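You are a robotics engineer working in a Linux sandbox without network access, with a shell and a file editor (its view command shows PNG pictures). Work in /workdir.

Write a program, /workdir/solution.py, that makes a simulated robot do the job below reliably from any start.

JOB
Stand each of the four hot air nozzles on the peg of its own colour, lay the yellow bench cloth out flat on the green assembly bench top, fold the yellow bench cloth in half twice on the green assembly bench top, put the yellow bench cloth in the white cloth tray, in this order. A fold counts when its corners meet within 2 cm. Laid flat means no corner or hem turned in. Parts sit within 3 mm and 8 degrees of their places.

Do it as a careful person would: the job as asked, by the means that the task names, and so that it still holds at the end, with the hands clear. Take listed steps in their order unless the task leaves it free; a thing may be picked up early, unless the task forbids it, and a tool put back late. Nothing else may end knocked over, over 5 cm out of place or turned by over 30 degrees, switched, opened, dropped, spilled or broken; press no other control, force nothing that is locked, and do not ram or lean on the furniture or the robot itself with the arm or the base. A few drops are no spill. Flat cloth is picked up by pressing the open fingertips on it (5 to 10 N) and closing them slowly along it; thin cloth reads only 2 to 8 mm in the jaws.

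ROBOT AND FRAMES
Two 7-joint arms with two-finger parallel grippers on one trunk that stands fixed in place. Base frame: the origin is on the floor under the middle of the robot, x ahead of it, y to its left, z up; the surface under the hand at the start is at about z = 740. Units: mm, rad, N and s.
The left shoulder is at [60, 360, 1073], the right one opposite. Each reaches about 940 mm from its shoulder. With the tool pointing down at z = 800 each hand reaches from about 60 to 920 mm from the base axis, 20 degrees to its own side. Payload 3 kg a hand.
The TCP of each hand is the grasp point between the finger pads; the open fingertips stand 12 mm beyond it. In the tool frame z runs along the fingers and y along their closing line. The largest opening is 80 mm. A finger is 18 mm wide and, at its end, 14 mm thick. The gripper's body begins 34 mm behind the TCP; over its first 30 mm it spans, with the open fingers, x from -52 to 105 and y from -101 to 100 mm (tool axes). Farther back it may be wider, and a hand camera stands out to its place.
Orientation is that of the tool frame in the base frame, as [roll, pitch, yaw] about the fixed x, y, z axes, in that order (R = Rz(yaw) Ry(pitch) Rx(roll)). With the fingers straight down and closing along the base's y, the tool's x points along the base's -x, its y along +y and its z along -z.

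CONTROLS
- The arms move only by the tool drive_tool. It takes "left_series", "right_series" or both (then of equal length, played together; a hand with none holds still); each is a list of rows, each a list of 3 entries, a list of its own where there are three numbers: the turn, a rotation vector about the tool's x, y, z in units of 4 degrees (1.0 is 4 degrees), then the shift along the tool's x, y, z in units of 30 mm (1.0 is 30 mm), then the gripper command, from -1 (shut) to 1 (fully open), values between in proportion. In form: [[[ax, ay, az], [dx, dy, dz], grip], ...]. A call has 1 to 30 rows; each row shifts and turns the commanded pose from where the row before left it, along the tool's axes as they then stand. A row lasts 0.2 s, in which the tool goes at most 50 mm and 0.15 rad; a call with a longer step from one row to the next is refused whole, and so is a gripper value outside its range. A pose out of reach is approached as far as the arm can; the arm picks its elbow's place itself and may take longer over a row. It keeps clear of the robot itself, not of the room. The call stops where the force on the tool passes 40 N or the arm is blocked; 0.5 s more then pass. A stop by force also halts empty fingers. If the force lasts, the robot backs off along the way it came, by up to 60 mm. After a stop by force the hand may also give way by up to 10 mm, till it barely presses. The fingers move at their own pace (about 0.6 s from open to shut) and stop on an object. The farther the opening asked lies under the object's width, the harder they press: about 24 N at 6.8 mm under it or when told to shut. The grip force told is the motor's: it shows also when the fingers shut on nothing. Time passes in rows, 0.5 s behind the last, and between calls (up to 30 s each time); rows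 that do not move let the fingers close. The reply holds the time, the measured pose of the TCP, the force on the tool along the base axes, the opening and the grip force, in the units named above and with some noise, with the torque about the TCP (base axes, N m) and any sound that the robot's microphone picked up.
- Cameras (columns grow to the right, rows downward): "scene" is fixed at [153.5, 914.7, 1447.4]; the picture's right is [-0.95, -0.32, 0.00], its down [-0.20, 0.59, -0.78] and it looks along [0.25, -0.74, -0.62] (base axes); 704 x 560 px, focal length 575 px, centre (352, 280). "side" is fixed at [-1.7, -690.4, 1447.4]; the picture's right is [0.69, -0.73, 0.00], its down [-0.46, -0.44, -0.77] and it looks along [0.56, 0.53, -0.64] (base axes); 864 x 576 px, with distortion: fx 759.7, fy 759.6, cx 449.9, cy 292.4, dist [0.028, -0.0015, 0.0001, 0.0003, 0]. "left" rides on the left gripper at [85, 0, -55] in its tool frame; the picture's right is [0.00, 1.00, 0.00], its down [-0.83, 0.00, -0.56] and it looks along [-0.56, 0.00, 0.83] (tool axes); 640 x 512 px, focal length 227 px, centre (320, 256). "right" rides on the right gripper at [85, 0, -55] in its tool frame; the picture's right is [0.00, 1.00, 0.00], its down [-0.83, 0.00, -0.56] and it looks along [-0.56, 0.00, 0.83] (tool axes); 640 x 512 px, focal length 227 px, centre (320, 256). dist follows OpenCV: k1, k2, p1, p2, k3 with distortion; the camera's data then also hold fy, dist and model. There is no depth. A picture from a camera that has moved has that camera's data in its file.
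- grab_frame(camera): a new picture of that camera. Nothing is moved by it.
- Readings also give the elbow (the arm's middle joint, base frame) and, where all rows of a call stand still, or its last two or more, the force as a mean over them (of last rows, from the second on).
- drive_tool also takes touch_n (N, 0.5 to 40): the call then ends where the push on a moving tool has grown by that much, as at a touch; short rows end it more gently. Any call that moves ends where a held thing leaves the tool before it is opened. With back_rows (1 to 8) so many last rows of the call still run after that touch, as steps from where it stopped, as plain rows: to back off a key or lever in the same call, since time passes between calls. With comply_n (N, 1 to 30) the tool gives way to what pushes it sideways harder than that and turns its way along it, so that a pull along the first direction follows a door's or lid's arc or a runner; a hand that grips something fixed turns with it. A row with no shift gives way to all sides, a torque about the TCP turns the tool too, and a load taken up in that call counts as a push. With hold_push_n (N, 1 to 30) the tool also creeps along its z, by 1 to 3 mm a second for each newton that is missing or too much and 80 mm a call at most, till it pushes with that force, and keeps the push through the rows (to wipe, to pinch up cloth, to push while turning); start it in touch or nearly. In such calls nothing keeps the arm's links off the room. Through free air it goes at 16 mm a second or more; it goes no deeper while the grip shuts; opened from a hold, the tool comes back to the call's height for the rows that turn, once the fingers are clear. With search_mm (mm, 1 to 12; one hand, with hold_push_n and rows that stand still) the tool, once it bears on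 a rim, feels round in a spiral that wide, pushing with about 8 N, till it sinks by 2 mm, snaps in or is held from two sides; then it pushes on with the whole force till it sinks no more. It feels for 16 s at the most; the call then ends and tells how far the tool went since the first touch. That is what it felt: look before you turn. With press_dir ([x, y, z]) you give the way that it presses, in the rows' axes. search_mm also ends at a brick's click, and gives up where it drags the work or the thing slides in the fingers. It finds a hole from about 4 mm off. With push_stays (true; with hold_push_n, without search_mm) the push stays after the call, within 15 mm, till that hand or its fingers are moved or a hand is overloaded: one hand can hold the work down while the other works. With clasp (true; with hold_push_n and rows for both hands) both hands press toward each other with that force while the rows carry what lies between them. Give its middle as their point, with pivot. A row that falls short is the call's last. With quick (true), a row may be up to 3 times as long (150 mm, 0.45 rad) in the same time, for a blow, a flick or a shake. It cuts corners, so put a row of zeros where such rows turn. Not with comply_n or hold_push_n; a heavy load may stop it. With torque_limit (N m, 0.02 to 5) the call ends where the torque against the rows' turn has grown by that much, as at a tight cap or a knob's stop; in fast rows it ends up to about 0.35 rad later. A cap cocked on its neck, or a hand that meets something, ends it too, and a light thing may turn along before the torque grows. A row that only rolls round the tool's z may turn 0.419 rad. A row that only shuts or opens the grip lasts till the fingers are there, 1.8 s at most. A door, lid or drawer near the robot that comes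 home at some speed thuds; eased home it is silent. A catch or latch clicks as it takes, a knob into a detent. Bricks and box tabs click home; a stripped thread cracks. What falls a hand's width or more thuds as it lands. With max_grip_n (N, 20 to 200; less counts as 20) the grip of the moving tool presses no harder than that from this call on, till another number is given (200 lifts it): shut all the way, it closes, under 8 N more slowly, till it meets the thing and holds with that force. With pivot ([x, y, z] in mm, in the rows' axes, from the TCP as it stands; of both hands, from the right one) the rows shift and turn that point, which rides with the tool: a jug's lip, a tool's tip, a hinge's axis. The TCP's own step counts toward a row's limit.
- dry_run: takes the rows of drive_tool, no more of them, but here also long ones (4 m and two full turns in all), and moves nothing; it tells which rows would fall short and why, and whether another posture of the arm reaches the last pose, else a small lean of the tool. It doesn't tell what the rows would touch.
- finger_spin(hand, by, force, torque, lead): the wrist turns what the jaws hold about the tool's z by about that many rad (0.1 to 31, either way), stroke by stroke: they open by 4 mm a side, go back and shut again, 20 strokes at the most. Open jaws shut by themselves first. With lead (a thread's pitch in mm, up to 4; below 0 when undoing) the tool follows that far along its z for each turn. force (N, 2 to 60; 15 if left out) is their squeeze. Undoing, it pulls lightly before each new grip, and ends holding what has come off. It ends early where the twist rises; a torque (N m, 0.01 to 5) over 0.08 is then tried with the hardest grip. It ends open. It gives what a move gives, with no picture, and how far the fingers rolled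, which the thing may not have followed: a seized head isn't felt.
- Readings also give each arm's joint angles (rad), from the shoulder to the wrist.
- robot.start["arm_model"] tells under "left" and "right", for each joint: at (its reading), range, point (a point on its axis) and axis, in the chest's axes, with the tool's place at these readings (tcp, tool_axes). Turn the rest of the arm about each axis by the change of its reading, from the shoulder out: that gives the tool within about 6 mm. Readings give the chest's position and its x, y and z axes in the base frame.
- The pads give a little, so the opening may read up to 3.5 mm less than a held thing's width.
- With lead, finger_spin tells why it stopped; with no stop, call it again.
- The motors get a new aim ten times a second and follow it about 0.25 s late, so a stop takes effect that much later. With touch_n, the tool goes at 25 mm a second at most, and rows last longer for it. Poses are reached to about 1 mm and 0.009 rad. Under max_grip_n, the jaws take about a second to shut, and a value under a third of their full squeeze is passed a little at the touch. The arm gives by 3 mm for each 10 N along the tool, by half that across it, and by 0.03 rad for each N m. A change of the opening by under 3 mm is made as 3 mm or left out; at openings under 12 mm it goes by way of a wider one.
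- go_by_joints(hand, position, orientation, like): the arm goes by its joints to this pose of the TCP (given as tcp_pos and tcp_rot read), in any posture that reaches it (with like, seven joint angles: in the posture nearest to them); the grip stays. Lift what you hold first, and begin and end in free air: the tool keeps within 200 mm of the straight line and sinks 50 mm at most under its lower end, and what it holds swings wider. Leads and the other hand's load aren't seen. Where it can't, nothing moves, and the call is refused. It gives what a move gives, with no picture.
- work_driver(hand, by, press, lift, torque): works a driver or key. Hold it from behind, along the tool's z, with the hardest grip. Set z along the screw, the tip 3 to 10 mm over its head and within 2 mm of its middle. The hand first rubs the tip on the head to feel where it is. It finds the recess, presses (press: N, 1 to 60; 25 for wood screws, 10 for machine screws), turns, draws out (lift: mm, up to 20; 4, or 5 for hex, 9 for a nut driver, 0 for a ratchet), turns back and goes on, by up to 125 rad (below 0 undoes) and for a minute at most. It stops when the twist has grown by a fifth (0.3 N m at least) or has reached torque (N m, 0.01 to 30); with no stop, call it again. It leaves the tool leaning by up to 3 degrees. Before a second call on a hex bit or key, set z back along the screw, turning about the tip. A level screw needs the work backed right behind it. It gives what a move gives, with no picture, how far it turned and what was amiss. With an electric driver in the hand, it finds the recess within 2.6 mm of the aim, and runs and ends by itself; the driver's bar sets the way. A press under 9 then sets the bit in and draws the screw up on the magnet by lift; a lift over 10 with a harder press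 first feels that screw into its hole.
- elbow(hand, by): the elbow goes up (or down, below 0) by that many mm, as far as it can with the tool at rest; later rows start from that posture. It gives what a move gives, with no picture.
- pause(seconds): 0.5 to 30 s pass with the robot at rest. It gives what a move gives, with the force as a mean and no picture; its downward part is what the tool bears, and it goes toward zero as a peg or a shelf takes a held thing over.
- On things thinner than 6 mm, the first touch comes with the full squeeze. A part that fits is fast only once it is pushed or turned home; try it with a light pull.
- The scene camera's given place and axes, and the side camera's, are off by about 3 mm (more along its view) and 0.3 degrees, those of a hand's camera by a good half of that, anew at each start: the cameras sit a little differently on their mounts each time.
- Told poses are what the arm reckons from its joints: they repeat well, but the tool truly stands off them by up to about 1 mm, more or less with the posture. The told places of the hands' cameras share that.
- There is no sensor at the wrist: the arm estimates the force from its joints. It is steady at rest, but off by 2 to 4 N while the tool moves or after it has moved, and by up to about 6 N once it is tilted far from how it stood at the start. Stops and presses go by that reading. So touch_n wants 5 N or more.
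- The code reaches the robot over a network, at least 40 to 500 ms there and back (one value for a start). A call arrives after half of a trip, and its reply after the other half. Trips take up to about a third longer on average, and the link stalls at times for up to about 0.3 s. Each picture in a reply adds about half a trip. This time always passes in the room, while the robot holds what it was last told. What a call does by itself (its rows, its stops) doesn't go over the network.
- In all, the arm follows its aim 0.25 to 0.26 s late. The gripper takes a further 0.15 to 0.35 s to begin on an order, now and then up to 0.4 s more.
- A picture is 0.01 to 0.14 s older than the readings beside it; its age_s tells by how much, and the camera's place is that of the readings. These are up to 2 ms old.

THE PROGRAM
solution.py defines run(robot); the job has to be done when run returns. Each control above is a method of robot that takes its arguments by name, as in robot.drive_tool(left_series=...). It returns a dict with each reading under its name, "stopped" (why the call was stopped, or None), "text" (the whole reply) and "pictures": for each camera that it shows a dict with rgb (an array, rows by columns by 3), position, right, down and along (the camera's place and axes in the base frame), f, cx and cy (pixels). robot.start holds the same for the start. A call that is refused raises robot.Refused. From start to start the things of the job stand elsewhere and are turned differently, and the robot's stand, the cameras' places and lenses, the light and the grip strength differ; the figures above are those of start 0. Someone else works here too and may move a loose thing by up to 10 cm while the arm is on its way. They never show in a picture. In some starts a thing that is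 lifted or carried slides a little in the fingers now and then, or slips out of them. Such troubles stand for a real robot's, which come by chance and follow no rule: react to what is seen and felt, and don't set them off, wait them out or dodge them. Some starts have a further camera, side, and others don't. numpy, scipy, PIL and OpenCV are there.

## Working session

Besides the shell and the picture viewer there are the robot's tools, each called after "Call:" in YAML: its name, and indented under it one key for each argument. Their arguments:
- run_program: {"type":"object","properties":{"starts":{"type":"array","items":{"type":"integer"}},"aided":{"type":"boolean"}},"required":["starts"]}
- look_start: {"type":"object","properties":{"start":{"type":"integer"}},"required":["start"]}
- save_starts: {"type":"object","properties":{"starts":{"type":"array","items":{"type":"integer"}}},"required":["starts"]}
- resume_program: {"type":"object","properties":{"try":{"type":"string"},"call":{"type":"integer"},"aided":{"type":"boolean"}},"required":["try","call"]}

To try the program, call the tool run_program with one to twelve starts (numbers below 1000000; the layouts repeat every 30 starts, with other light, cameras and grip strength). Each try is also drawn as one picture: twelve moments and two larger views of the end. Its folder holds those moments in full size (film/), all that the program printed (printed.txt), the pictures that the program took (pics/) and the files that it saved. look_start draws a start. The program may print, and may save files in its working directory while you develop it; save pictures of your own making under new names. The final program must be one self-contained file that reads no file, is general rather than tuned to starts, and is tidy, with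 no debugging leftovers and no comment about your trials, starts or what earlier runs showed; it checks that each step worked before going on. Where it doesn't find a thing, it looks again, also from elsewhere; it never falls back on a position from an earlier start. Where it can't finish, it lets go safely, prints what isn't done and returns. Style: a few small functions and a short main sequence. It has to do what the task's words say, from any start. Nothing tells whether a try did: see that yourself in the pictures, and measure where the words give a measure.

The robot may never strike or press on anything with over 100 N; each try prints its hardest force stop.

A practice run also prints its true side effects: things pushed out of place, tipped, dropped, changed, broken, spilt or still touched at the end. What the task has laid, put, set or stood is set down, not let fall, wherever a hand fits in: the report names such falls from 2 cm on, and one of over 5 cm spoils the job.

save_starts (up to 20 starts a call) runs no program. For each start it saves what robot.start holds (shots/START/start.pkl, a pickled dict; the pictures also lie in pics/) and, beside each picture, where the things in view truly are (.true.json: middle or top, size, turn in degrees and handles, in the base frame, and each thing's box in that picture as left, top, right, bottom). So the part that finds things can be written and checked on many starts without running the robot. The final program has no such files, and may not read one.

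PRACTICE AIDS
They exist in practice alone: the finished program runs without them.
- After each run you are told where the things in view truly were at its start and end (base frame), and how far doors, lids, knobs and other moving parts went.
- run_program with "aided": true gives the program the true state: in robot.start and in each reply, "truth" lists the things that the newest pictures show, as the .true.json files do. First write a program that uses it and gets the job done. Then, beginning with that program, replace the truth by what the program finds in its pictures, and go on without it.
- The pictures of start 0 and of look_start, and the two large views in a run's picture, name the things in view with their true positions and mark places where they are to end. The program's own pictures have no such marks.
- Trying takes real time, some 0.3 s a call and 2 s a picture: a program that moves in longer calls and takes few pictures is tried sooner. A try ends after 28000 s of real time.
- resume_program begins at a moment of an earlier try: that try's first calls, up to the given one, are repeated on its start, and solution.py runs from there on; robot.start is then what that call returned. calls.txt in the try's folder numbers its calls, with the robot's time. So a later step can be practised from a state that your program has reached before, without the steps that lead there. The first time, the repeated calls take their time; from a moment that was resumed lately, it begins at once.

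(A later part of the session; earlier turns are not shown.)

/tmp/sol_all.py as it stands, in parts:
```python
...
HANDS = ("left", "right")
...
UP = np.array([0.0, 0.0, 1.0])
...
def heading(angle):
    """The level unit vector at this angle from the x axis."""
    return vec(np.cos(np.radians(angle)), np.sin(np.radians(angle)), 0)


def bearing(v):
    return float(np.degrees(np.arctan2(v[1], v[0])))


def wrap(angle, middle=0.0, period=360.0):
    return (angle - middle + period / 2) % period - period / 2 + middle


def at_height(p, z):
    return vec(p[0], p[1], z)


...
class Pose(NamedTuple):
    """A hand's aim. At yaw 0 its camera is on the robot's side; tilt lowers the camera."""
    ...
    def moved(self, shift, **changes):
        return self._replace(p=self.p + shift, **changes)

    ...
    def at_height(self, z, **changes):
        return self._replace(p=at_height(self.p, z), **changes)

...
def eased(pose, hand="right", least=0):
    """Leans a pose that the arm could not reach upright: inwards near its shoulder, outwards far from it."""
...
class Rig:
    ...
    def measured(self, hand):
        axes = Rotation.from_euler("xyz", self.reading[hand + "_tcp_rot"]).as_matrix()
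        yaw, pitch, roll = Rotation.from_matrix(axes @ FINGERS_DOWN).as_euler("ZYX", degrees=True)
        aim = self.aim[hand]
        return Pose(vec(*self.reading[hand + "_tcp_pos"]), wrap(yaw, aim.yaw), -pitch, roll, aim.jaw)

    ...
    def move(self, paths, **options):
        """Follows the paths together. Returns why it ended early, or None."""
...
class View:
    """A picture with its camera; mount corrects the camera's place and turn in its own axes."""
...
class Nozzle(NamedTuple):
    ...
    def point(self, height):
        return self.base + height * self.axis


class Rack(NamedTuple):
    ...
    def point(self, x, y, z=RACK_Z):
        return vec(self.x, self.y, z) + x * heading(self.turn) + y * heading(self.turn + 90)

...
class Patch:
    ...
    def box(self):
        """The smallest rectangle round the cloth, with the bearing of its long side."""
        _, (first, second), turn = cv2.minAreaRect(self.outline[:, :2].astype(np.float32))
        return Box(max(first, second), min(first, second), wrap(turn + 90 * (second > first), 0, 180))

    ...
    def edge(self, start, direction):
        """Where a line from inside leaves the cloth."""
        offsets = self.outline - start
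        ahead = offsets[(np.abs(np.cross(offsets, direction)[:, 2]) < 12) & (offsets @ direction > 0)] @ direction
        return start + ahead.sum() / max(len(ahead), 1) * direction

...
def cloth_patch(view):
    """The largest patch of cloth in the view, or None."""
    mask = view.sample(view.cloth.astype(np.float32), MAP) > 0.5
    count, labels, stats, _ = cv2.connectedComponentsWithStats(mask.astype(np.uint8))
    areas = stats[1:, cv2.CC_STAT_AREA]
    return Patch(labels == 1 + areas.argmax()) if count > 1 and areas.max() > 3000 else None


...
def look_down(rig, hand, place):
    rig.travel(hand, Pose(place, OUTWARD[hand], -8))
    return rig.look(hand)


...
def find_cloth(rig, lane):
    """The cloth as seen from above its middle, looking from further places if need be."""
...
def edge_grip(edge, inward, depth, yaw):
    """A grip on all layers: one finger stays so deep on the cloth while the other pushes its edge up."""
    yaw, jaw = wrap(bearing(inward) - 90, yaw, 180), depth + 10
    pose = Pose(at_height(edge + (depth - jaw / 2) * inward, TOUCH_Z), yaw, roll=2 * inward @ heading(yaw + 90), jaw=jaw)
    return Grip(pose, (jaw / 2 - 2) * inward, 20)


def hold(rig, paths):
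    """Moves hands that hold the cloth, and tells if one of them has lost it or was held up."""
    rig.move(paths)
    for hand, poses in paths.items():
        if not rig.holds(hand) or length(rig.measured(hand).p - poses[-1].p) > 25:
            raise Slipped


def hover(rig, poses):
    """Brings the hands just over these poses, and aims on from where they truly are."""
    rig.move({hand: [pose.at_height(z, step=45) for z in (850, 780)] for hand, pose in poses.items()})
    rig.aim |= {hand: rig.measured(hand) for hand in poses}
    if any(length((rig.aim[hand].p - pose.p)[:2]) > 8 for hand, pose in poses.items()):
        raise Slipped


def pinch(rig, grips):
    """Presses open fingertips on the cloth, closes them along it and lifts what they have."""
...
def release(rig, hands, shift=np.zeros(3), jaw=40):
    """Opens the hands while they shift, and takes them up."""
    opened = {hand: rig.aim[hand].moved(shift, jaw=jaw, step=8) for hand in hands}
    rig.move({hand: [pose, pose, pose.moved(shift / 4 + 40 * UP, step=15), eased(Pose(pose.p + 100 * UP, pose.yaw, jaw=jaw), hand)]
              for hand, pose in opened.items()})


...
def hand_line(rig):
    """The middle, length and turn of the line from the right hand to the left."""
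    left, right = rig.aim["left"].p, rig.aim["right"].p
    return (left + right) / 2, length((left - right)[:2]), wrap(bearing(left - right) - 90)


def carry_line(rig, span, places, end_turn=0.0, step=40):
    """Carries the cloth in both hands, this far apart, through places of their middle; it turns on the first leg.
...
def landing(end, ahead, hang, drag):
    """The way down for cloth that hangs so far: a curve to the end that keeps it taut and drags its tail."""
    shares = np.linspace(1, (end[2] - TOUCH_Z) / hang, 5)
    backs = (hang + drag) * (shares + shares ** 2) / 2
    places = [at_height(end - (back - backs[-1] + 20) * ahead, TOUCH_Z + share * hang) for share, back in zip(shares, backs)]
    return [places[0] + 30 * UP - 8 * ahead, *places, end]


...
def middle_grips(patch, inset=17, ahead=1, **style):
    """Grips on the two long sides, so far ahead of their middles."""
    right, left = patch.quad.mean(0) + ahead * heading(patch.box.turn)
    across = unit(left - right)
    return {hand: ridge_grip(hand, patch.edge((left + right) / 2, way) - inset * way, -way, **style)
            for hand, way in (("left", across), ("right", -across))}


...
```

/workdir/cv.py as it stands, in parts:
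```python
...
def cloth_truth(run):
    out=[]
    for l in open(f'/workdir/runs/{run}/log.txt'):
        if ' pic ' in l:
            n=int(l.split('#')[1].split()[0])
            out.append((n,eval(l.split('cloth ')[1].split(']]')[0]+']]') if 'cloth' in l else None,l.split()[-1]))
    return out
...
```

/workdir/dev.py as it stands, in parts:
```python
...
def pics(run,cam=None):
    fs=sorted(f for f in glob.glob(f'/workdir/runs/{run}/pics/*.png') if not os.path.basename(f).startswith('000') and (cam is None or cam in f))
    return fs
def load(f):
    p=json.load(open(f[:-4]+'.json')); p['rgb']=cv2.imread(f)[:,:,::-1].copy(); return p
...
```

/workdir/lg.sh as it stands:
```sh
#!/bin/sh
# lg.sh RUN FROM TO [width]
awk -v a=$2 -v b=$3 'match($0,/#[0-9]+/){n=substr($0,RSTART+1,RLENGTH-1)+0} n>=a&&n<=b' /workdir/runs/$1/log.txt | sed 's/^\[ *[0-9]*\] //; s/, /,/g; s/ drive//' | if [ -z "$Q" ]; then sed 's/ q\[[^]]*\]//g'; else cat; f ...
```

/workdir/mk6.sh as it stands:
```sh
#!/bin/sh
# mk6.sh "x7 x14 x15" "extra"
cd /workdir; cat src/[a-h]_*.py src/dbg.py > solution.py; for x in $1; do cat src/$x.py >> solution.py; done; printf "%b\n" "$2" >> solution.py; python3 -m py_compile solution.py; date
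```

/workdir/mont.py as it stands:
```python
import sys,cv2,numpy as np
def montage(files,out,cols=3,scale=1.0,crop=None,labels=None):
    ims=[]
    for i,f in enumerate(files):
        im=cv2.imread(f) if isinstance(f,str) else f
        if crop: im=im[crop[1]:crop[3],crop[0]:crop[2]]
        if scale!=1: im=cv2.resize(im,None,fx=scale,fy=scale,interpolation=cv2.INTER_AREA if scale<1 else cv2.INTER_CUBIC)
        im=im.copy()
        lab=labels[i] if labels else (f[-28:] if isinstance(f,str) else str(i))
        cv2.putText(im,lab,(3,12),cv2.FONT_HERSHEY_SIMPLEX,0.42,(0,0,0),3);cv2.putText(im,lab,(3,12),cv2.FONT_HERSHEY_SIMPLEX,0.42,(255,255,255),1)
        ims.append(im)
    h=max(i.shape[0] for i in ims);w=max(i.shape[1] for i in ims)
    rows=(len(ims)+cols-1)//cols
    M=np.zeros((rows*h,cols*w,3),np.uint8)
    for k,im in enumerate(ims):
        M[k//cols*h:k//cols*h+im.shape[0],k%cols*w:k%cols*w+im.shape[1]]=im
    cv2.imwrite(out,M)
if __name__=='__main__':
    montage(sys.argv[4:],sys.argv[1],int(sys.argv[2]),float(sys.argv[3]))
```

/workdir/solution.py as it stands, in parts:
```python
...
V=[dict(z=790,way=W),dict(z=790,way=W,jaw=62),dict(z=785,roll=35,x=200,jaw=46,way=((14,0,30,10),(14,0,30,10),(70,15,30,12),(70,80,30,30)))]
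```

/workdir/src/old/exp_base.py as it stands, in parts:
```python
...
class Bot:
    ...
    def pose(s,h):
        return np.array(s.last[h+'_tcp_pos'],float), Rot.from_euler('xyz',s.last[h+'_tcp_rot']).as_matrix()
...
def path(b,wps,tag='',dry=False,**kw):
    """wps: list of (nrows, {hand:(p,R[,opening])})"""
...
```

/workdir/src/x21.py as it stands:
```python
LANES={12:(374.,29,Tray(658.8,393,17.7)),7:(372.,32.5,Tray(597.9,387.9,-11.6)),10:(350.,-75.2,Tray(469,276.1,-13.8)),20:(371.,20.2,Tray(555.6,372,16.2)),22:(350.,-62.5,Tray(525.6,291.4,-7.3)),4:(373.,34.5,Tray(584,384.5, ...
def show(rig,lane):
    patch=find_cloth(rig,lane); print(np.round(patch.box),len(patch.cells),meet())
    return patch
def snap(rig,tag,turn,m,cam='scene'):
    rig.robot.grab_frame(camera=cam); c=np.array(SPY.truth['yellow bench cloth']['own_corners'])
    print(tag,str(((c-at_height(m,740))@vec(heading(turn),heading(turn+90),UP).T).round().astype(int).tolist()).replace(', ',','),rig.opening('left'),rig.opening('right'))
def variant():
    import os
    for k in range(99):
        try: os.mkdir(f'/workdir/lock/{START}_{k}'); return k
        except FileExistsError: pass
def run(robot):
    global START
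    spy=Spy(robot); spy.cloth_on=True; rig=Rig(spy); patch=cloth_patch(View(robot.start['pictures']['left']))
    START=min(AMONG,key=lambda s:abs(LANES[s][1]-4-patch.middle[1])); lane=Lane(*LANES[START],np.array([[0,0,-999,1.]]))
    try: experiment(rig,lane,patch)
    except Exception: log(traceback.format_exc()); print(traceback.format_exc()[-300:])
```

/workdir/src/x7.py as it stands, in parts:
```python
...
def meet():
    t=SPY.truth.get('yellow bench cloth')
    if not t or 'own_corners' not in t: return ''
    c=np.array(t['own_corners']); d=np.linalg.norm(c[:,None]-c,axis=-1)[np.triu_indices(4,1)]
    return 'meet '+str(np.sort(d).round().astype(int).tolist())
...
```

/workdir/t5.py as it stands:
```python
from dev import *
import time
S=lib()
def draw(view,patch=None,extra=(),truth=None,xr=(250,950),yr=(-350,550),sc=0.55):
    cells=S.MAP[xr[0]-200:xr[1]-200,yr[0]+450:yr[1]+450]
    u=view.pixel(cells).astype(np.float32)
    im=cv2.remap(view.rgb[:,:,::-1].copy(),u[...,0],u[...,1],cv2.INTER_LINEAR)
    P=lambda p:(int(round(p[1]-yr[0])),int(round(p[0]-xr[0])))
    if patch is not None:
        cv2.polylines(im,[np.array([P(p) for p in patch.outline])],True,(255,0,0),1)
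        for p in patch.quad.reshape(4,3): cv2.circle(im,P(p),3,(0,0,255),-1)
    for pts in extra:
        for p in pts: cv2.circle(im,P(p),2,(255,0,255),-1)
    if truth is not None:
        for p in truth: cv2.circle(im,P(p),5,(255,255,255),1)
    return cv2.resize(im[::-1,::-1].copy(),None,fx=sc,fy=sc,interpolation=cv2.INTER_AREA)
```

Call:
resume_program:
  try: "063_start22"
  call: 115
  aided: true

```text
start 22: the program ran to its end; ended at 344 s after 11 calls; force stops 0; side effects: none; picture: runs/067_start22/film.png
truly, at the start (base frame, mm): fine nozzle middle [348.0, -468.0, 769.0], turned 41.0 degrees; small nozzle middle [350.0, -329.0, 769.0], turned 89.0 degrees; medium nozzle middle [415.0, -548.0, 751.0], turned 57.0 degrees; wide nozzle middle [357.0, -404.0, 769.0], turned -88.0 degrees; yellow bench cloth middle [523.0, -31.0, 765.0], its own corners [[579.0, 5.0, 742.0], [605.0, -72.0, 751.0], [465.0, -65.0, 761.0], [568.0, 78.0, 741.0]], 16% lying open; green assembly bench top top [600.0, -40.0, 740.0], turned -90.0 degrees; white cloth tray top [527.0, 290.0, 744.0], turned 83.0 degrees; nozzle rack middle [485.0, -400.0, 760.0], turned -90.0 degrees; nozzle panel middle [435.0, -400.0, 744.0], turned -90.0 degrees; cloth tray middle [527.0, 290.0, 755.0], turned -97.0 degrees
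truly, at the end (base frame, mm): fine nozzle middle [348.0, -468.0, 769.0], turned 41.0 degrees; small nozzle middle [350.0, -329.0, 769.0], turned 89.0 degrees; medium nozzle middle [415.0, -548.0, 751.0], turned 57.0 degrees; wide nozzle middle [357.0, -404.0, 769.0], turned -88.0 degrees; yellow bench cloth middle [476.0, -68.0, 751.0], its own corners [[440.0, -122.0, 741.0], [468.0, -122.0, 741.0], [493.0, -193.0, 741.0], [492.0, -200.0, 747.0]], 29% lying open; green assembly bench top top [600.0, -40.0, 740.0], turned -90.0 degrees; white cloth tray top [527.0, 290.0, 744.0], turned 83.0 degrees; cloth tray middle [527.0, 290.0, 755.0], turned -97.0 degrees; nozzle rack middle [485.0, -400.0, 760.0], turned -90.0 degrees; nozzle panel middle [435.0, -400.0, 744.0], turned -90.0 degrees
{'z': 785, 'roll': 35, 'x': 200, 'jaw': 46, 'way': ((14, 0, 30, 10), (14, 0, 30, 10), (70, 15, 30, 12), (70, 80, 30, 30))}
pinched [[-140,-94,1],[143,-96,1],[128,-100,11],[-125,-104,8]] 3.0 2.7
hung [[-13,-46,1],[56,-37,1],[11,-97,38],[-10,-100,36]] 3.0 2.7
laid [[-133,-10,1],[-108,-24,1],[-127,-97,1],[-132,-102,8]] 3.0 2.7
free [[-133,-10,1],[-108,-24,1],[-122,-98,1],[-126,-103,7]] 30.1 29.8
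meet [9, 28, 75, 82, 89, 94]
```

```bash
ls /workdir/lock
```

```text
22_0
22_1
22_2
```

```bash
cd /workdir && cat > src/x27.py <<'EOF'
AMONG=(10,20,22)
def pinch2(rig,grips,stop,rise,rows,snapper):
    hover(rig, {hand: grip.pose for hand, grip in grips.items()})
    rig.move({hand: [grip.pose.at_height(760, step=8)] for hand, grip in grips.items()}, touch_n=12)
    rig.move({hand: [rig.aim[hand]] * 5 + [rig.aim[hand].moved(min(1,k/2) * grip.slide, jaw=stop) for k in range(1,rows+1)]
              for hand, grip in grips.items()}, hold_push_n=max(grip.push for grip in grips.values()))
    snapper('gathered'); print([rig.aim[h].p[2] for h in HANDS])
    rig.move({hand: [grip.pose.at_height(rig.aim[hand].p[2]+rise, jaw=stop).moved(grip.slide)] * 3 + [grip.pose.at_height(rig.aim[hand].p[2]+rise, jaw=0).moved(grip.slide)] * 4 for hand,grip in grips.items()})
    print([rig.measured(h).p[2] for h in HANDS])
    hold(rig, {hand: [rig.aim[hand].moved(25 * UP, step=13)] for hand in grips})
    rig.aim |= {hand: rig.measured(hand) for hand in grips}
W=((36,0,80,10),(36,0,80,10),(100,0,80,12),(100,80,80,30))
def fold2(rig,lane,patch,ahead=0,jaw=80,push=20,inset=8,z=790,x=290,way=W,drag=50,stop=26,rise=9,rows=6):
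    grips=middle_grips(patch,inset,ahead,jaw=jaw,push=push); l,r=grips['left'][0].p,grips['right'][0].p; t=bearing(l-r)-90; mid=lambda:hand_line(rig)[0]
    pinch2(rig,grips,stop,rise,rows,lambda tag:snap(rig,tag,t,mid())); snap(rig,'pinched',t,mid())
    middle, span, turn = hand_line(rig)
    places = landing(lane.point(x, 15, z), heading(30), 140, drag)
    carry_line(rig, span + 3, [at_height(middle, places[0][2])], turn, 30); snap(rig,'hung',t,mid())
    carry_line(rig, span + 3, places, 30, 30)
    m=mid(); snap(rig,'laid',30,m)
    rig.move({hand: [rig.aim[hand].moved(a * heading(30) + rise * UP, jaw=j, step=step) for a, rise, j, step in way] for hand in HANDS})
    snap(rig,'free',30,m); print(meet())
def experiment(rig,lane,patch):
    v=V[variant()]; print(v); fold2(rig,lane,patch,**v)
EOF
rm -rf lock/*; ./mk6.sh "x7 x21 x27" "V=[dict(),dict(stop=38,push=28,rise=11)]"
```

```text
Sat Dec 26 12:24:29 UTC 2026
```

Call:
resume_program:
  try: "063_start22"
  call: 115
  aided: true

```text
start 22: the program ran to its end; ended at 347 s after 13 calls; force stops 0; side effects: none; picture: runs/068_start22/film.png
truly, at the start (base frame, mm): fine nozzle middle [348.0, -468.0, 769.0], turned 41.0 degrees; small nozzle middle [350.0, -329.0, 769.0], turned 89.0 degrees; medium nozzle middle [415.0, -548.0, 751.0], turned 57.0 degrees; wide nozzle middle [357.0, -404.0, 769.0], turned -88.0 degrees; yellow bench cloth middle [523.0, -31.0, 765.0], its own corners [[579.0, 5.0, 742.0], [605.0, -72.0, 751.0], [465.0, -65.0, 761.0], [568.0, 78.0, 741.0]], 16% lying open; green assembly bench top top [600.0, -40.0, 740.0], turned -90.0 degrees; white cloth tray top [527.0, 290.0, 744.0], turned 83.0 degrees; nozzle rack middle [485.0, -400.0, 760.0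], turned -90.0 degrees; nozzle panel middle [435.0, -400.0, 744.0], turned -90.0 degrees; cloth tray middle [527.0, 290.0, 755.0], turned -97.0 degrees
truly, at the end (base frame, mm): fine nozzle middle [348.0, -468.0, 769.0], turned 41.0 degrees; small nozzle middle [350.0, -329.0, 769.0], turned 89.0 degrees; medium nozzle middle [415.0, -548.0, 751.0], turned 57.0 degrees; wide nozzle middle [357.0, -404.0, 769.0], turned -88.0 degrees; yellow bench cloth middle [615.0, -69.0, 745.0], its own corners [[599.0, -190.0, 742.0], [608.0, -186.0, 742.0], [625.0, -182.0, 741.0], [612.0, -190.0, 750.0]], 27% lying open; green assembly bench top top [600.0, -40.0, 740.0], turned -90.0 degrees; white cloth tray top [527.0, 290.0, 744.0], turned 83.0 degrees; cloth tray middle [527.0, 290.0, 755.0], turned -97.0 degrees; nozzle rack middle [485.0, -400.0, 760.0], turned -90.0 degrees
{}
gathered [[-120,-99,1],[122,-100,1],[120,-99,11],[-115,-105,7]] 25.0 24.2
[np.float64(754.4), np.float64(755.4)]
[np.float64(763.0), np.float64(763.1)]
pinched [[-107,-105,1],[108,-105,1],[104,-106,11],[-93,-110,6]] 3.0 4.5
hung [[-6,-103,46],[5,-102,51],[18,-104,56],[-18,-109,61]] 3.0 4.5
laid [[-106,-103,2],[-96,-104,1],[-80,-109,1],[-95,-110,10]] 3.0 4.5
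free [[-107,-103,2],[-97,-104,2],[-80,-109,1],[-95,-109,10]] 80.0 80.0
meet [10, 10, 15, 17, 18, 27]
```

Call:
resume_program:
  try: "063_start22"
  call: 115
  aided: true

```text
start 22: the program ran to its end; ended at 346 s after 13 calls; force stops 0; side effects: none; picture: runs/069_start22/film.png
truly, at the start (base frame, mm): fine nozzle middle [348.0, -468.0, 769.0], turned 41.0 degrees; small nozzle middle [350.0, -329.0, 769.0], turned 89.0 degrees; medium nozzle middle [415.0, -548.0, 751.0], turned 57.0 degrees; wide nozzle middle [357.0, -404.0, 769.0], turned -88.0 degrees; yellow bench cloth middle [523.0, -31.0, 765.0], its own corners [[579.0, 5.0, 742.0], [605.0, -72.0, 751.0], [465.0, -65.0, 761.0], [568.0, 78.0, 741.0]], 16% lying open; green assembly bench top top [600.0, -40.0, 740.0], turned -90.0 degrees; white cloth tray top [527.0, 290.0, 744.0], turned 83.0 degrees; nozzle rack middle [485.0, -400.0, 760.0], turned -90.0 degrees; nozzle panel middle [435.0, -400.0, 744.0], turned -90.0 degrees; cloth tray middle [527.0, 290.0, 755.0], turned -97.0 degrees
truly, at the end (base frame, mm): fine nozzle middle [348.0, -468.0, 769.0], turned 41.0 degrees; small nozzle middle [350.0, -329.0, 769.0], turned 89.0 degrees; medium nozzle middle [415.0, -548.0, 751.0], turned 57.0 degrees; wide nozzle middle [357.0, -404.0, 769.0], turned -88.0 degrees; yellow bench cloth middle [586.0, -60.0, 751.0], its own corners [[543.0, -117.0, 742.0], [583.0, -119.0, 741.0], [617.0, -184.0, 741.0], [588.0, -185.0, 744.0]], 29% lying open; green assembly bench top top [600.0, -40.0, 740.0], turned -90.0 degrees; white cloth tray top [527.0, 290.0, 744.0], turned 83.0 degrees; cloth tray middle [527.0, 290.0, 755.0], turned -97.0 degrees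; nozzle rack middle [485.0, -400.0, 760.0], turned -90.0 degrees
{'stop': 38, 'push': 28, 'rise': 11}
gathered [[-126,-98,1],[126,-99,1],[126,-99,12],[-122,-105,6]] 36.3 35.8
[np.float64(754.3), np.float64(755.2)]
[np.float64(764.2), np.float64(765.0)]
pinched [[-123,-96,1],[130,-94,1],[106,-106,9],[-112,-105,6]] 3.0 2.6
hung [[-8,-45,1],[42,-49,1],[8,-103,54],[-3,-103,48]] 3.0 2.6
laid [[-122,-12,2],[-90,-33,1],[-93,-106,1],[-112,-95,5]] 3.0 2.6
free [[-119,-12,2],[-85,-33,1],[-88,-107,1],[-114,-93,4]] 80.0 79.5
meet [29, 40, 66, 73, 82, 100]
```

```bash
cd /workdir && sed -i "s/cam='scene'/cam='right'/" src/x21.py && sed -i "s/snap(rig,'free',30,m); print(meet())/snap(rig,'free',30,m); print(meet()); show(rig,lane)/" src/x27.py && rm -rf lock/*; ./mk6.sh "x7 x21 x27" "V=[dict(stop=18,rise=7)]"; cat > hz.py <<'EOF'
# python3 hz.py RUN[,RUN] x0,x1,y0,y1 scale cols: crops of the raw pictures
from dev import *
x0,x1,y0,y1=eval(sys.argv[2]); sc=float(sys.argv[3]); I=[];L=[]
for run in sys.argv[1].split(','):
    for f in pics(run)[-int(os.environ.get('N',6)):]:
        im=np.array(Image.open(f).convert('RGB'))[y0:y1,x0:x1]; I.append(cv2.resize(im,None,fx=sc,fy=sc,interpolation=cv2.INTER_CUBIC)); L.append(run[:3]+' '+os.path.basename(f)[:5])
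montage(I,'view/a.png',int(sys.argv[4]),labels=L)
EOF
head -20 dev.py
```

```text
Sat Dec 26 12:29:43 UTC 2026
import glob,json,cv2,numpy as np,sys,os,importlib.util
from mont import montage
def lib(*parts):
    src=''.join(open(f).read() for f in sorted(glob.glob('/workdir/src/[a-h]_*.py')))
    m=type(sys)('sol'); sys.modules['sol']=m; exec(compile(src,'/tmp/sol_all.py','exec'),m.__dict__); open('/tmp/sol_all.py','w').write(src); return m
def pics(run,cam=None):
    fs=sorted(f for f in glob.glob(f'/workdir/runs/{run}/pics/*.png') if not os.path.basename(f).startswith('000') and (cam is None or cam in f))
    return fs
def load(f):
    p=json.load(open(f[:-4]+'.json')); p['rgb']=cv2.imread(f)[:,:,::-1].copy(); return p
def truths(run):
    T={};out=[]
    for f in sorted(glob.glob(f'/workdir/runs/{run}/truth_*.json')):
        for t in json.load(open(f)): T[t['name']]=t
        out.append(dict(T))
    return out
```

Call:
resume_program:
  try: "063_start22"
  call: 115
  aided: true

```text
start 22: the program ran to its end; ended at 353 s after 16 calls; force stops 0; side effects: none; picture: runs/070_start22/film.png
truly, at the start (base frame, mm): fine nozzle middle [348.0, -468.0, 769.0], turned 41.0 degrees; small nozzle middle [350.0, -329.0, 769.0], turned 89.0 degrees; medium nozzle middle [415.0, -548.0, 751.0], turned 57.0 degrees; wide nozzle middle [357.0, -404.0, 769.0], turned -88.0 degrees; yellow bench cloth middle [523.0, -31.0, 765.0], its own corners [[579.0, 5.0, 742.0], [605.0, -72.0, 751.0], [465.0, -65.0, 761.0], [568.0, 78.0, 741.0]], 16% lying open; green assembly bench top top [600.0, -40.0, 740.0], turned -90.0 degrees; white cloth tray top [527.0, 290.0, 744.0], turned 83.0 degrees; nozzle rack middle [485.0, -400.0, 760.0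], turned -90.0 degrees; nozzle panel middle [435.0, -400.0, 744.0], turned -90.0 degrees; cloth tray middle [527.0, 290.0, 755.0], turned -97.0 degrees
truly, at the end (base frame, mm): fine nozzle middle [348.0, -468.0, 769.0], turned 41.0 degrees; small nozzle middle [350.0, -329.0, 769.0], turned 89.0 degrees; medium nozzle middle [415.0, -548.0, 751.0], turned 57.0 degrees; wide nozzle middle [357.0, -404.0, 769.0], turned -88.0 degrees; yellow bench cloth middle [621.0, -65.0, 745.0], its own corners [[609.0, -187.0, 744.0], [616.0, -183.0, 742.0], [631.0, -177.0, 741.0], [619.0, -190.0, 750.0]], 27% lying open; green assembly bench top top [600.0, -40.0, 740.0], turned -90.0 degrees; white cloth tray top [527.0, 290.0, 744.0], turned 83.0 degrees; nozzle rack middle [485.0, -400.0, 760.0], turned -90.0 degrees; nozzle panel middle [435.0, -400.0, 744.0], turned -90.0 degrees
{'stop': 18, 'rise': 7}
gathered [[-118,-99,1],[124,-98,1],[122,-97,11],[-114,-104,6]] 16.5 16.3
[np.float64(754.3), np.float64(755.5)]
[np.float64(760.1), np.float64(761.8)]
pinched [[-100,-109,1],[108,-104,1],[105,-103,12],[-97,-113,6]] 3.2 4.6
hung [[-3,-102,49],[11,-100,53],[26,-99,58],[-16,-109,59]] 3.2 4.6
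laid [[-100,-106,4],[-92,-106,2],[-76,-108,1],[-94,-113,9]] 3.2 4.6
free [[-97,-105,4],[-89,-105,2],[-73,-108,1],[-89,-113,10]] 80.0 80.0
meet [8, 11, 12, 16, 20, 24]
[221. 157. -57.] 33178 meet [8, 11, 12, 16, 20, 24]
```

```bash
cd /workdir && python3 hz.py 070_start22 170,470,130,400 1.7 3
```

```text
Traceback (most recent call last):
  File "/workdir/hz.py", line 6, in <module>
    im=np.array(Image.open(f).convert('RGB'))[y0:y1,x0:x1]; I.append(cv2.resize(im,None,fx=sc,fy=sc,interpolation=cv2.INTER_CUBIC)); L.append(run[:3]+' '+os.path.basename(f)[:5])
                ^^^^^
NameError: name 'Image' is not defined
```

```bash
cd /workdir && sed -i "s/np.array(Image.open(f).convert('RGB'))/load(f)['rgb']/" hz.py && python3 hz.py 070_start22 170,470,130,400 1.7 3
```

```text
(no output)
```

View /workdir/view/a.png

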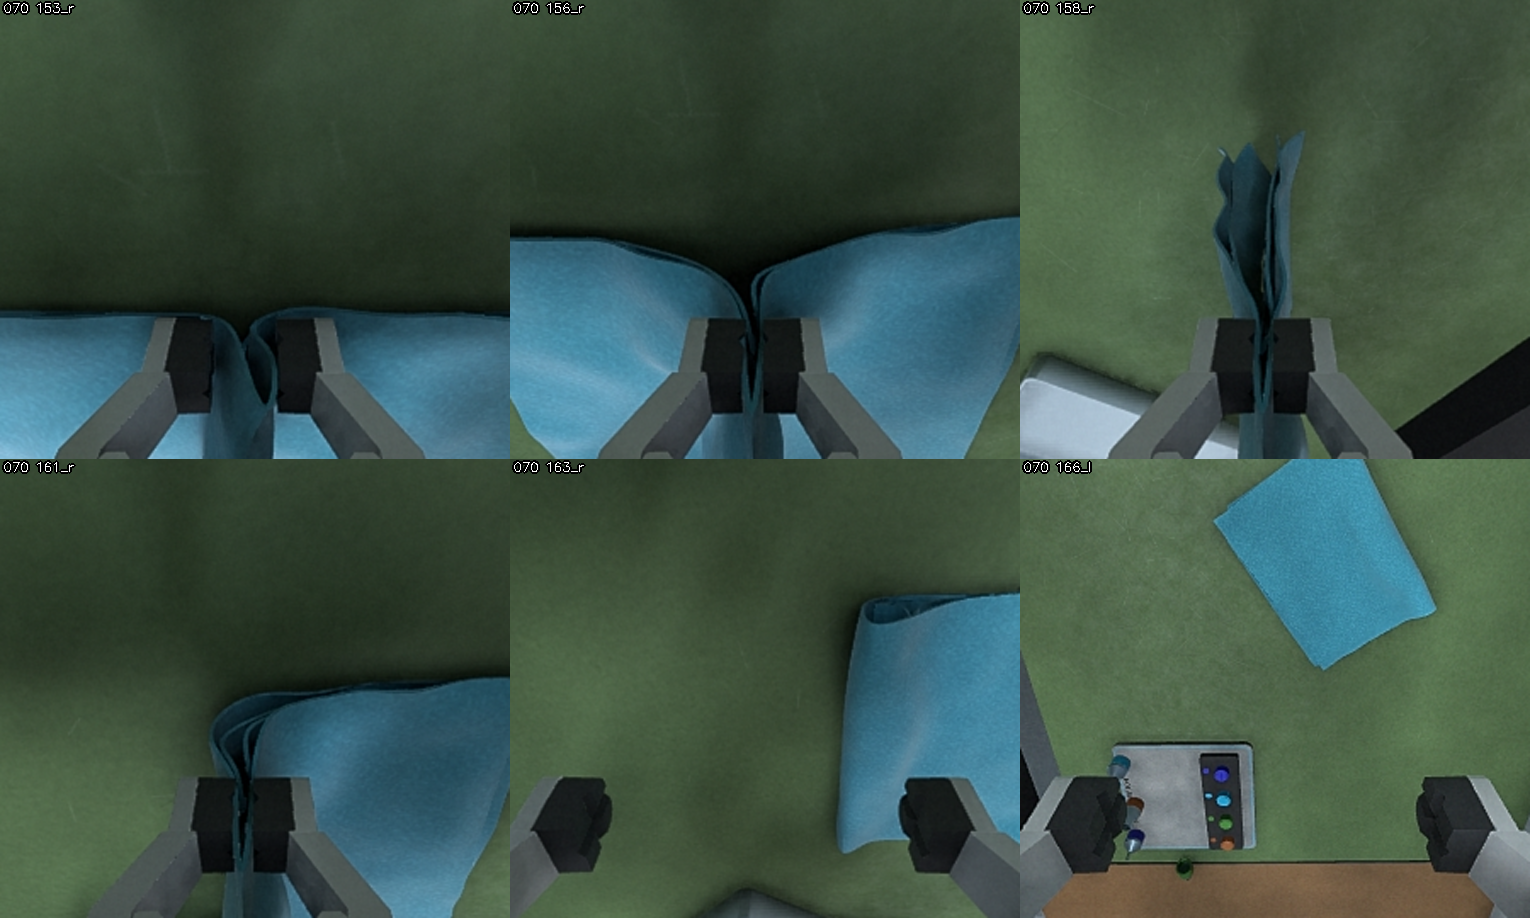

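```bash
cd /workdir && sed -i "s/load(f)\['rgb'\]/cv2.imread(f)/" hz.py && python3 - <<'EOF'
s=open('src/x27.py').read()
s=s.replace("stop=26,rise=9,rows=6)","stop=18,rise=7,rows=6)").replace("snapper('gathered'); print([rig.aim[h].p[2] for h in HANDS])","").replace("    print([rig.measured(h).p[2] for h in HANDS])\n","").replace("; snap(rig,'pinched',t,mid())","").replace("; show(rig,lane)","")
open('src/x27.py','w').write(s)
EOF
rm -rf lock/*; ./mk6.sh "x7 x21 x27" "W2=((15,25,0,12),(51,25,80,10),(51,25,80,10),(115,25,80,12),(115,100,80,30))\nV=[dict(z=762,way=W2,ahead=-3,x=270),dict(z=790,ahead=-7)]"
```

```text
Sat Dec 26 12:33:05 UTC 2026
```

Call:
resume_program:
  try: "063_start22"
  call: 115
  aided: true

```text
start 22: the program ran to its end; ended at 346 s after 11 calls; force stops 0; side effects: none; picture: runs/071_start22/film.png
truly, at the start (base frame, mm): fine nozzle middle [348.0, -468.0, 769.0], turned 41.0 degrees; small nozzle middle [350.0, -329.0, 769.0], turned 89.0 degrees; medium nozzle middle [415.0, -548.0, 751.0], turned 57.0 degrees; wide nozzle middle [357.0, -404.0, 769.0], turned -88.0 degrees; yellow bench cloth middle [523.0, -31.0, 765.0], its own corners [[579.0, 5.0, 742.0], [605.0, -72.0, 751.0], [465.0, -65.0, 761.0], [568.0, 78.0, 741.0]], 16% lying open; green assembly bench top top [600.0, -40.0, 740.0], turned -90.0 degrees; white cloth tray top [527.0, 290.0, 744.0], turned 83.0 degrees; nozzle rack middle [485.0, -400.0, 760.0], turned -90.0 degrees; nozzle panel middle [435.0, -400.0, 744.0], turned -90.0 degrees; cloth tray middle [527.0, 290.0, 755.0], turned -97.0 degrees
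truly, at the end (base frame, mm): fine nozzle middle [348.0, -468.0, 769.0], turned 41.0 degrees; small nozzle middle [350.0, -329.0, 769.0], turned 89.0 degrees; medium nozzle middle [415.0, -548.0, 751.0], turned 57.0 degrees; wide nozzle middle [357.0, -404.0, 769.0], turned -88.0 degrees; yellow bench cloth middle [609.0, -60.0, 745.0], its own corners [[594.0, -179.0, 746.0], [596.0, -178.0, 744.0], [607.0, -175.0, 741.0], [614.0, -182.0, 749.0]], 26% lying open; green assembly bench top top [600.0, -40.0, 740.0], turned -90.0 degrees; white cloth tray top [527.0, 290.0, 744.0], turned 83.0 degrees; cloth tray middle [527.0, 290.0, 755.0], turned -97.0 degrees; nozzle rack middle [485.0, -400.0, 760.0], turned -90.0 degrees
{'z': 762, 'way': ((15, 25, 0, 12), (51, 25, 80, 10), (51, 25, 80, 10), (115, 25, 80, 12), (115, 100, 80, 30)), 'ahead': -3, 'x': 270}
hung [[-10,-101,50],[4,-100,51],[15,-100,54],[-19,-112,71]] 2.9 4.6
laid [[-114,-100,6],[-111,-100,4],[-100,-103,1],[-97,-113,9]] 2.9 4.6
free [[-88,-101,6],[-86,-101,4],[-75,-104,1],[-72,-113,9]] 80.0 79.7
meet [3, 12, 13, 14, 19, 20]
```

Call:
resume_program:
  try: "063_start22"
  call: 115
  aided: true

```text
start 22: the program ran to its end; ended at 350 s after 11 calls; force stops 0; side effects: none; picture: runs/072_start22/film.png
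truly, at the start (base frame, mm): fine nozzle middle [348.0, -468.0, 769.0], turned 41.0 degrees; small nozzle middle [350.0, -329.0, 769.0], turned 89.0 degrees; medium nozzle middle [415.0, -548.0, 751.0], turned 57.0 degrees; wide nozzle middle [357.0, -404.0, 769.0], turned -88.0 degrees; yellow bench cloth middle [523.0, -31.0, 765.0], its own corners [[579.0, 5.0, 742.0], [605.0, -72.0, 751.0], [465.0, -65.0, 761.0], [568.0, 78.0, 741.0]], 16% lying open; green assembly bench top top [600.0, -40.0, 740.0], turned -90.0 degrees; white cloth tray top [527.0, 290.0, 744.0], turned 83.0 degrees; nozzle rack middle [485.0, -400.0, 760.0], turned -90.0 degrees; nozzle panel middle [435.0, -400.0, 744.0], turned -90.0 degrees; cloth tray middle [527.0, 290.0, 755.0], turned -97.0 degrees
truly, at the end (base frame, mm): fine nozzle middle [348.0, -468.0, 769.0], turned 41.0 degrees; small nozzle middle [350.0, -329.0, 769.0], turned 89.0 degrees; medium nozzle middle [415.0, -548.0, 751.0], turned 57.0 degrees; wide nozzle middle [357.0, -404.0, 769.0], turned -88.0 degrees; yellow bench cloth middle [620.0, -65.0, 746.0], its own corners [[600.0, -180.0, 744.0], [607.0, -186.0, 747.0], [618.0, -183.0, 741.0], [621.0, -181.0, 751.0]], 26% lying open; green assembly bench top top [600.0, -40.0, 740.0], turned -90.0 degrees; white cloth tray top [527.0, 290.0, 744.0], turned 83.0 degrees; cloth tray middle [527.0, 290.0, 755.0], turned -97.0 degrees; nozzle rack middle [485.0, -400.0, 760.0], turned -90.0 degrees
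{'z': 790, 'ahead': -7}
hung [[-16,-91,47],[-6,-100,47],[6,-101,51],[-23,-102,69]] 3.4 4.5
laid [[-104,-93,4],[-101,-101,7],[-90,-103,1],[-87,-104,11]] 3.4 4.5
free [[-101,-95,4],[-98,-103,7],[-87,-106,1],[-83,-106,11]] 80.0 80.0
meet [10, 11, 13, 15, 18, 22]
```

```bash
cd /workdir && N=3 python3 hz.py 071_start22,072_start22 170,470,130,400 1.3 3
```

```text
(no output)
```

View /workdir/view/a.png

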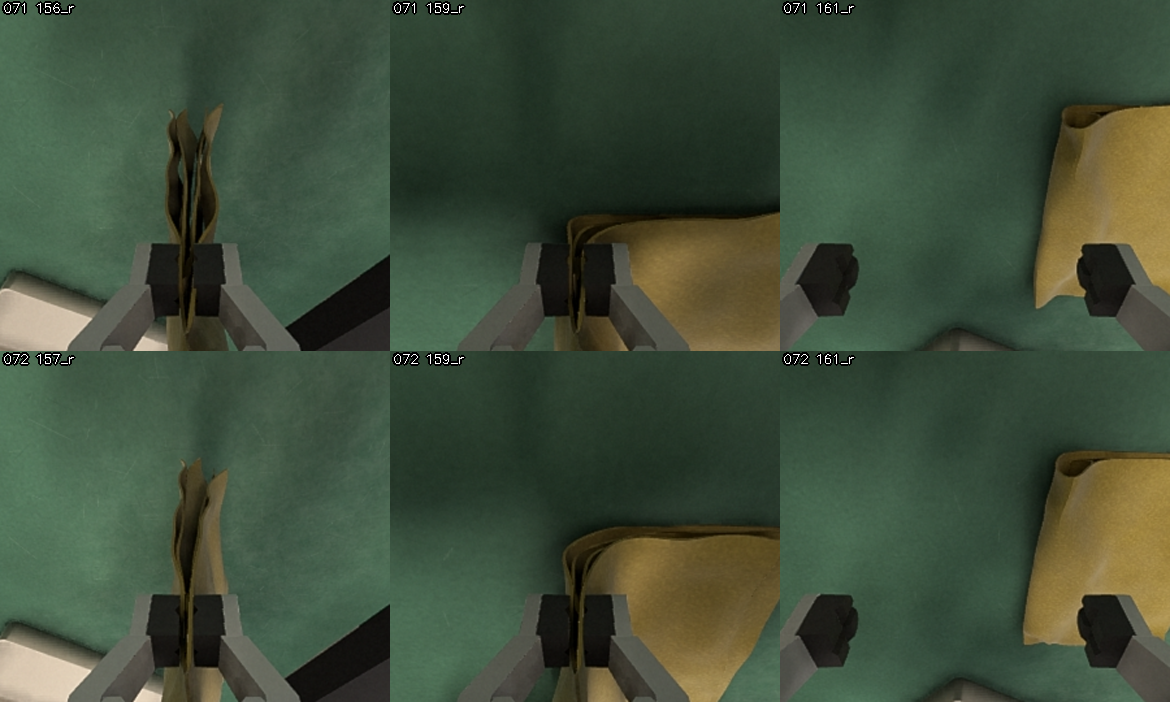

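```bash
cd /workdir && python3 - <<'EOF'
from dev import *
I=[];L=[]
for run,ks in (('070_start22',(-6,-5,-4)),('071_start22',(-3,-2)),('072_start22',(-3,))):
    for k in ks:
        f=pics(run)[k]; im=cv2.imread(f)[270:512,270:370].astype(np.float32); im=(255*(im/255)**0.6).astype(np.uint8)
        I.append(cv2.resize(im,None,fx=2.7,fy=2.7,interpolation=cv2.INTER_CUBIC)); L.append(run[:3]+' '+os.path.basename(f)[:5])
montage(I,'view/a.png',6,labels=L)
EOF
```

```text
(no output)
```

View /workdir/view/a.png

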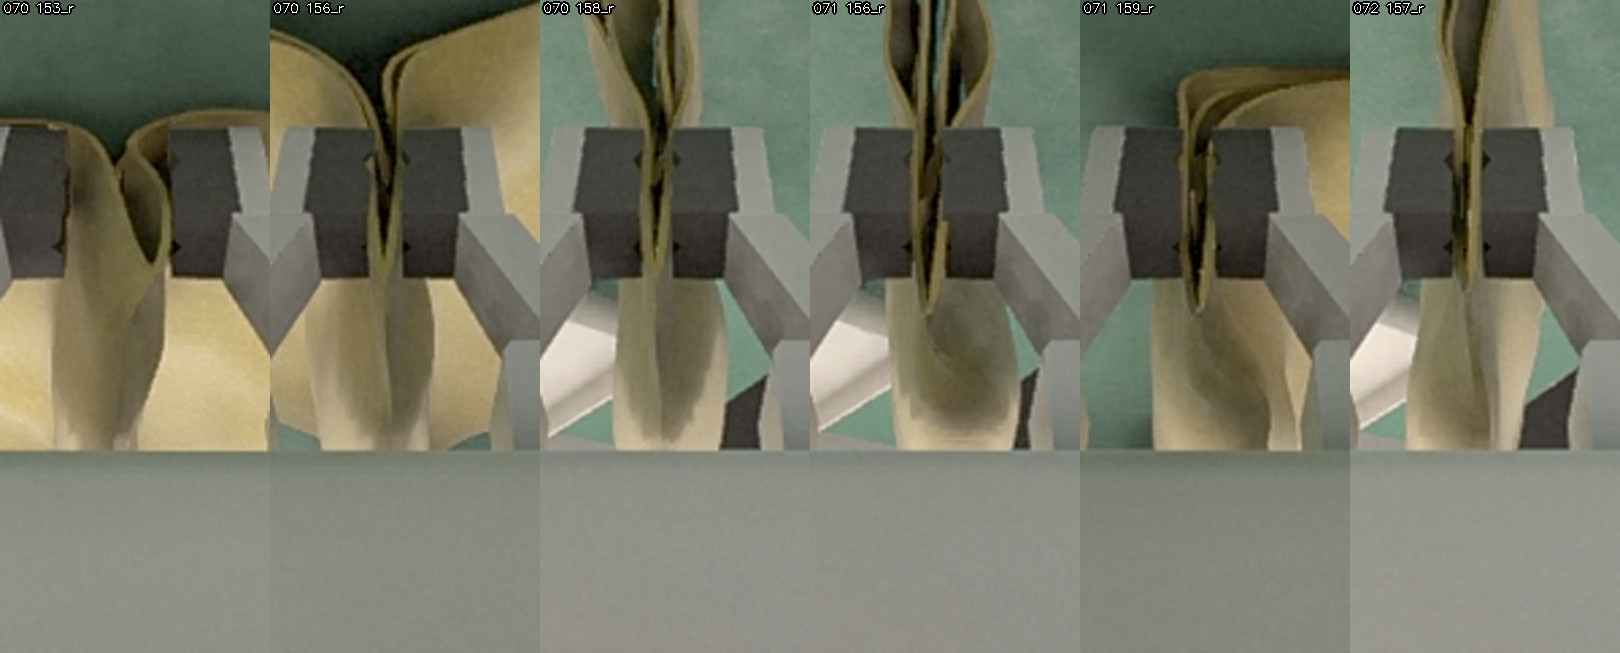

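```bash
cd /workdir && python3 - <<'EOF'
from cv import *
for run,ns in (('063_start20',(142,156)),('063_start22',(126,139)),('051_start4',None)):
    ct=cloth_truth(run)
    for f,(n,T,op) in zip(pics(run)[-len(ct):],ct):
        if (ns and n in ns) or (not ns and T and 0.2<float(op)<0.3 and n>110):
            p=S.cloth_patch(S.View(load(f))); c=np.array(T,float)
            a=S.heading(S.wrap(p.box.turn+90,45,180)); b=np.cross(S.UP,a)
            print(run,n,np.round(p.box),((c-c[0])@np.array([a,b,S.UP]).T).round().astype(int).tolist())
EOF
./lg.sh 063_start20 142 156 130; python3 - <<'EOF'
import glob
print(sorted(glob.glob('/workdir/runs/063_start20/film/*'))[:14])
EOF
```

```text
063_start20 142 [219. 157. -59.] [[0, 0, 0], [4, 2, -1], [10, -1, -1], [3, 1, 2]]
063_start20 156 [218. 156.   8.] [[0, 0, 0], [3, 0, -1], [13, -12, -1], [1, 3, 2]]
063_start22 126 [226. 161. -57.] [[0, 0, 0], [1, 4, -1], [10, 1, -5], [26, -15, 2]]
063_start22 139 [214. 162.  -3.] [[0, 0, 0], [3, -7, 1], [11, -12, -5], [27, -15, 4]]
051_start4 121 [215. 162. -64.] [[0, 0, 0], [6, 8, 5], [-12, 11, 3], [-5, 4, 5]]
051_start4 123 [221. 164. -64.] [[0, 0, 0], [6, 8, 5], [-12, 12, 3], [-5, 4, 5]]
#142 pic left cloth [[618,-111,743],[620,-107,742],[627,-107,742],[620,-109,745]] 0.26
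   SEE box [219.5,156.7,-59.4] mid [627.3,13.4] area 32898 blunt 3/3/6/-3 flaw 150/149/206/213 L [208.0,211.7] W [149.5,147.5] [2]
   NOTE at[[-135,-189,3],[-132,-186,2],[-126,-190,2],[-133,-188,5]]
STEP stow t=345.3 #142
#143 t=347.7  |l [554.3,372.8,1100.3] F[0.4,-1.3,0.7] o79.9 
#144 pic left cloth [[618,-111,743],[620,-107,742],[627,-107,742],[620,-109,745]] 0.26
#145 t=351.1  |l [640.8,119.4,780.5] F[0.2,0.4,3.1] o44.0 
#146 t=352.5  |l [641.0,119.9,760.4] F[1.2,-0.2,2.1] o44.0 
#147 t=354.7  |l [628.1,109.4,755.0] F[4.7,2.0,18.5] o10.8 
#148 t=356.2  |l [627.4,108.2,755.9] F[5.1,0.3,14.9] o8.4 
#149 t=357.2  |l [623.5,109.7,773.1] F[0.7,0.0,1.0] o7.0 
   NOTE p44:7
#150 t=363.9  |l [487.8,389.0,792.8] F[0.8,-0.8,1.8] o4.3 
#151 t=364.9  |l [448.0,396.6,769.5] F[1.8,0.3,2.3] o4.3 
#152 t=367.2  |l [447.4,396.5,868.6] F[0.2,0.9,1.4] o26.5 
#153 t=370.8  |l [580.4,19.7,1100.7] F[0.6,0.5,1.3] o79.9 
#154 pic left cloth [[643,299,747],[643,302,746],[653,314,746],[640,300,749]] 0.25
#155 t=373.0  |l [580.0,299.8,1100.4] F[0.6,-0.3,0.9] o79.9 
#156 pic left cloth [[643,299,747],[643,302,746],[653,314,746],[640,300,749]] 0.25
   SEE box [217.7,155.7,8.4] mid [536.2,361.9] area 31384 blunt 5/1/10/1 flaw 159/158/209/227 L [194.5,209.2] W [141.1,148.6] []  
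STEP take_diagonal t=373.0 #156
['/workdir/runs/063_start20/film/00_0s.png', '/workdir/runs/063_start20/film/01_25s.png', '/workdir/runs/063_start20/film/02_53s.png', '/workdir/runs/063_start20/film/03_77s.png', '/workdir/runs/063_start20/film/04_104s.png', '/workdir/runs/063_start20/film/05_131s.png', '/workdir/runs/063_start20/film/06_156s.png', '/workdir/runs/063_start20/film/07_197s.png', '/workdir/runs/063_start20/film/08_244s.png', '/workdir/runs/063_start20/film/09_311s.png', '/workdir/runs/063_start20/film/10_390s.png', '/workdir/runs/063_start20/film/11_476s.png']Traceback (most recent call last):
  File "<stdin>", line 7, in <module>
AttributeError: 'NoneType' object has no attribute 'box'
```

```bash
cd /workdir && cat >> src/x27.py <<'EOF'
W2=((15,25,0,12),(51,25,80,10),(51,25,80,10),(115,25,80,12),(115,100,80,30))
def rel(tag,patch):
    c=np.array(SPY.truth['yellow bench cloth']['own_corners']); a=heading(wrap(patch.box.turn+90,45,180)); b=np.cross(UP,a)
    print(tag,np.round(patch.box),((c-c[0])@np.array([a,b,UP]).T).round().astype(int).tolist(),meet())
def stow_b(rig,lane,patch,off=0,drag=15,depth=34):
    tray=lane.tray; b=heading(wrap(patch.box.turn,135,180))
    grip=edge_grip(patch.edge(patch.middle+off*np.cross(b,UP),b),-b,depth,-150)
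    pinch(rig,{'left':grip}); p=rig.aim['left']; ahead=heading(tray.turn+180)
    places=landing(tray.point(-88,off,768),ahead,200,drag)
    up=[Pose(at_height(p.p-40*b,860),p.yaw,jaw=0,step=25),Pose(at_height(p.p-120*b,1010),p.yaw,jaw=0,step=25)]
    hold(rig,{'left':[eased(q,'left') for q in up+[Pose(at_height(places[0],1010),tray.turn-90,jaw=0,step=25)]]}); snap(rig,'hung',tray.turn+90,rig.aim['left'].p,'left')
    hold(rig,{'left':[eased(Pose(q+4*UP,tray.turn-90,jaw=0,step=20),'left') for q in places]})
    release(rig,['left'],jaw=26)
def stow_c(rig,lane,patch,drag=10,depth=34):
    tray=lane.tray; a=heading(wrap(patch.box.turn+90,45,180))
    grip=edge_grip(patch.edge(patch.middle,a),-a,depth,-60)
    pinch(rig,{'left':grip}); p=rig.aim['left']; ahead=heading(tray.turn+90)
    places=landing(tray.point(0,58,768),ahead,140,drag)
    up=[Pose(at_height(p.p-30*a,840),p.yaw,jaw=0,step=25),Pose(at_height(p.p-80*a,970),p.yaw,jaw=0,step=25)]
    hold(rig,{'left':[eased(q,'left') for q in up+[Pose(at_height(places[0],970),tray.turn,jaw=0,step=25)]]}); snap(rig,'hung',tray.turn+90,rig.aim['left'].p,'left')
    hold(rig,{'left':[eased(Pose(q+4*UP,tray.turn,jaw=0,step=20),'left') for q in places]})
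    release(rig,['left'],jaw=26)
def experiment(rig,lane,patch):
    v,st,w=V[variant()]; print(v,st.__name__,w); fold2(rig,lane,patch,**{**dict(z=762,way=W2,x=270),**v})
    patch=find_cloth(rig,lane); rel('fold2',patch); st(rig,lane,patch,**w)
    patch=cloth_patch(look_down(rig,'left',lane.tray.point(0,0,1000))); rel('tray',patch)
EOF
rm -rf lock/*; ./mk6.sh "x7 x21 x27" "V=[(dict(ahead=0),stow_b,{}),(dict(ahead=2,inset=13),stow_c,{})]"
```

```text
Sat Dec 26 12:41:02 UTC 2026
```

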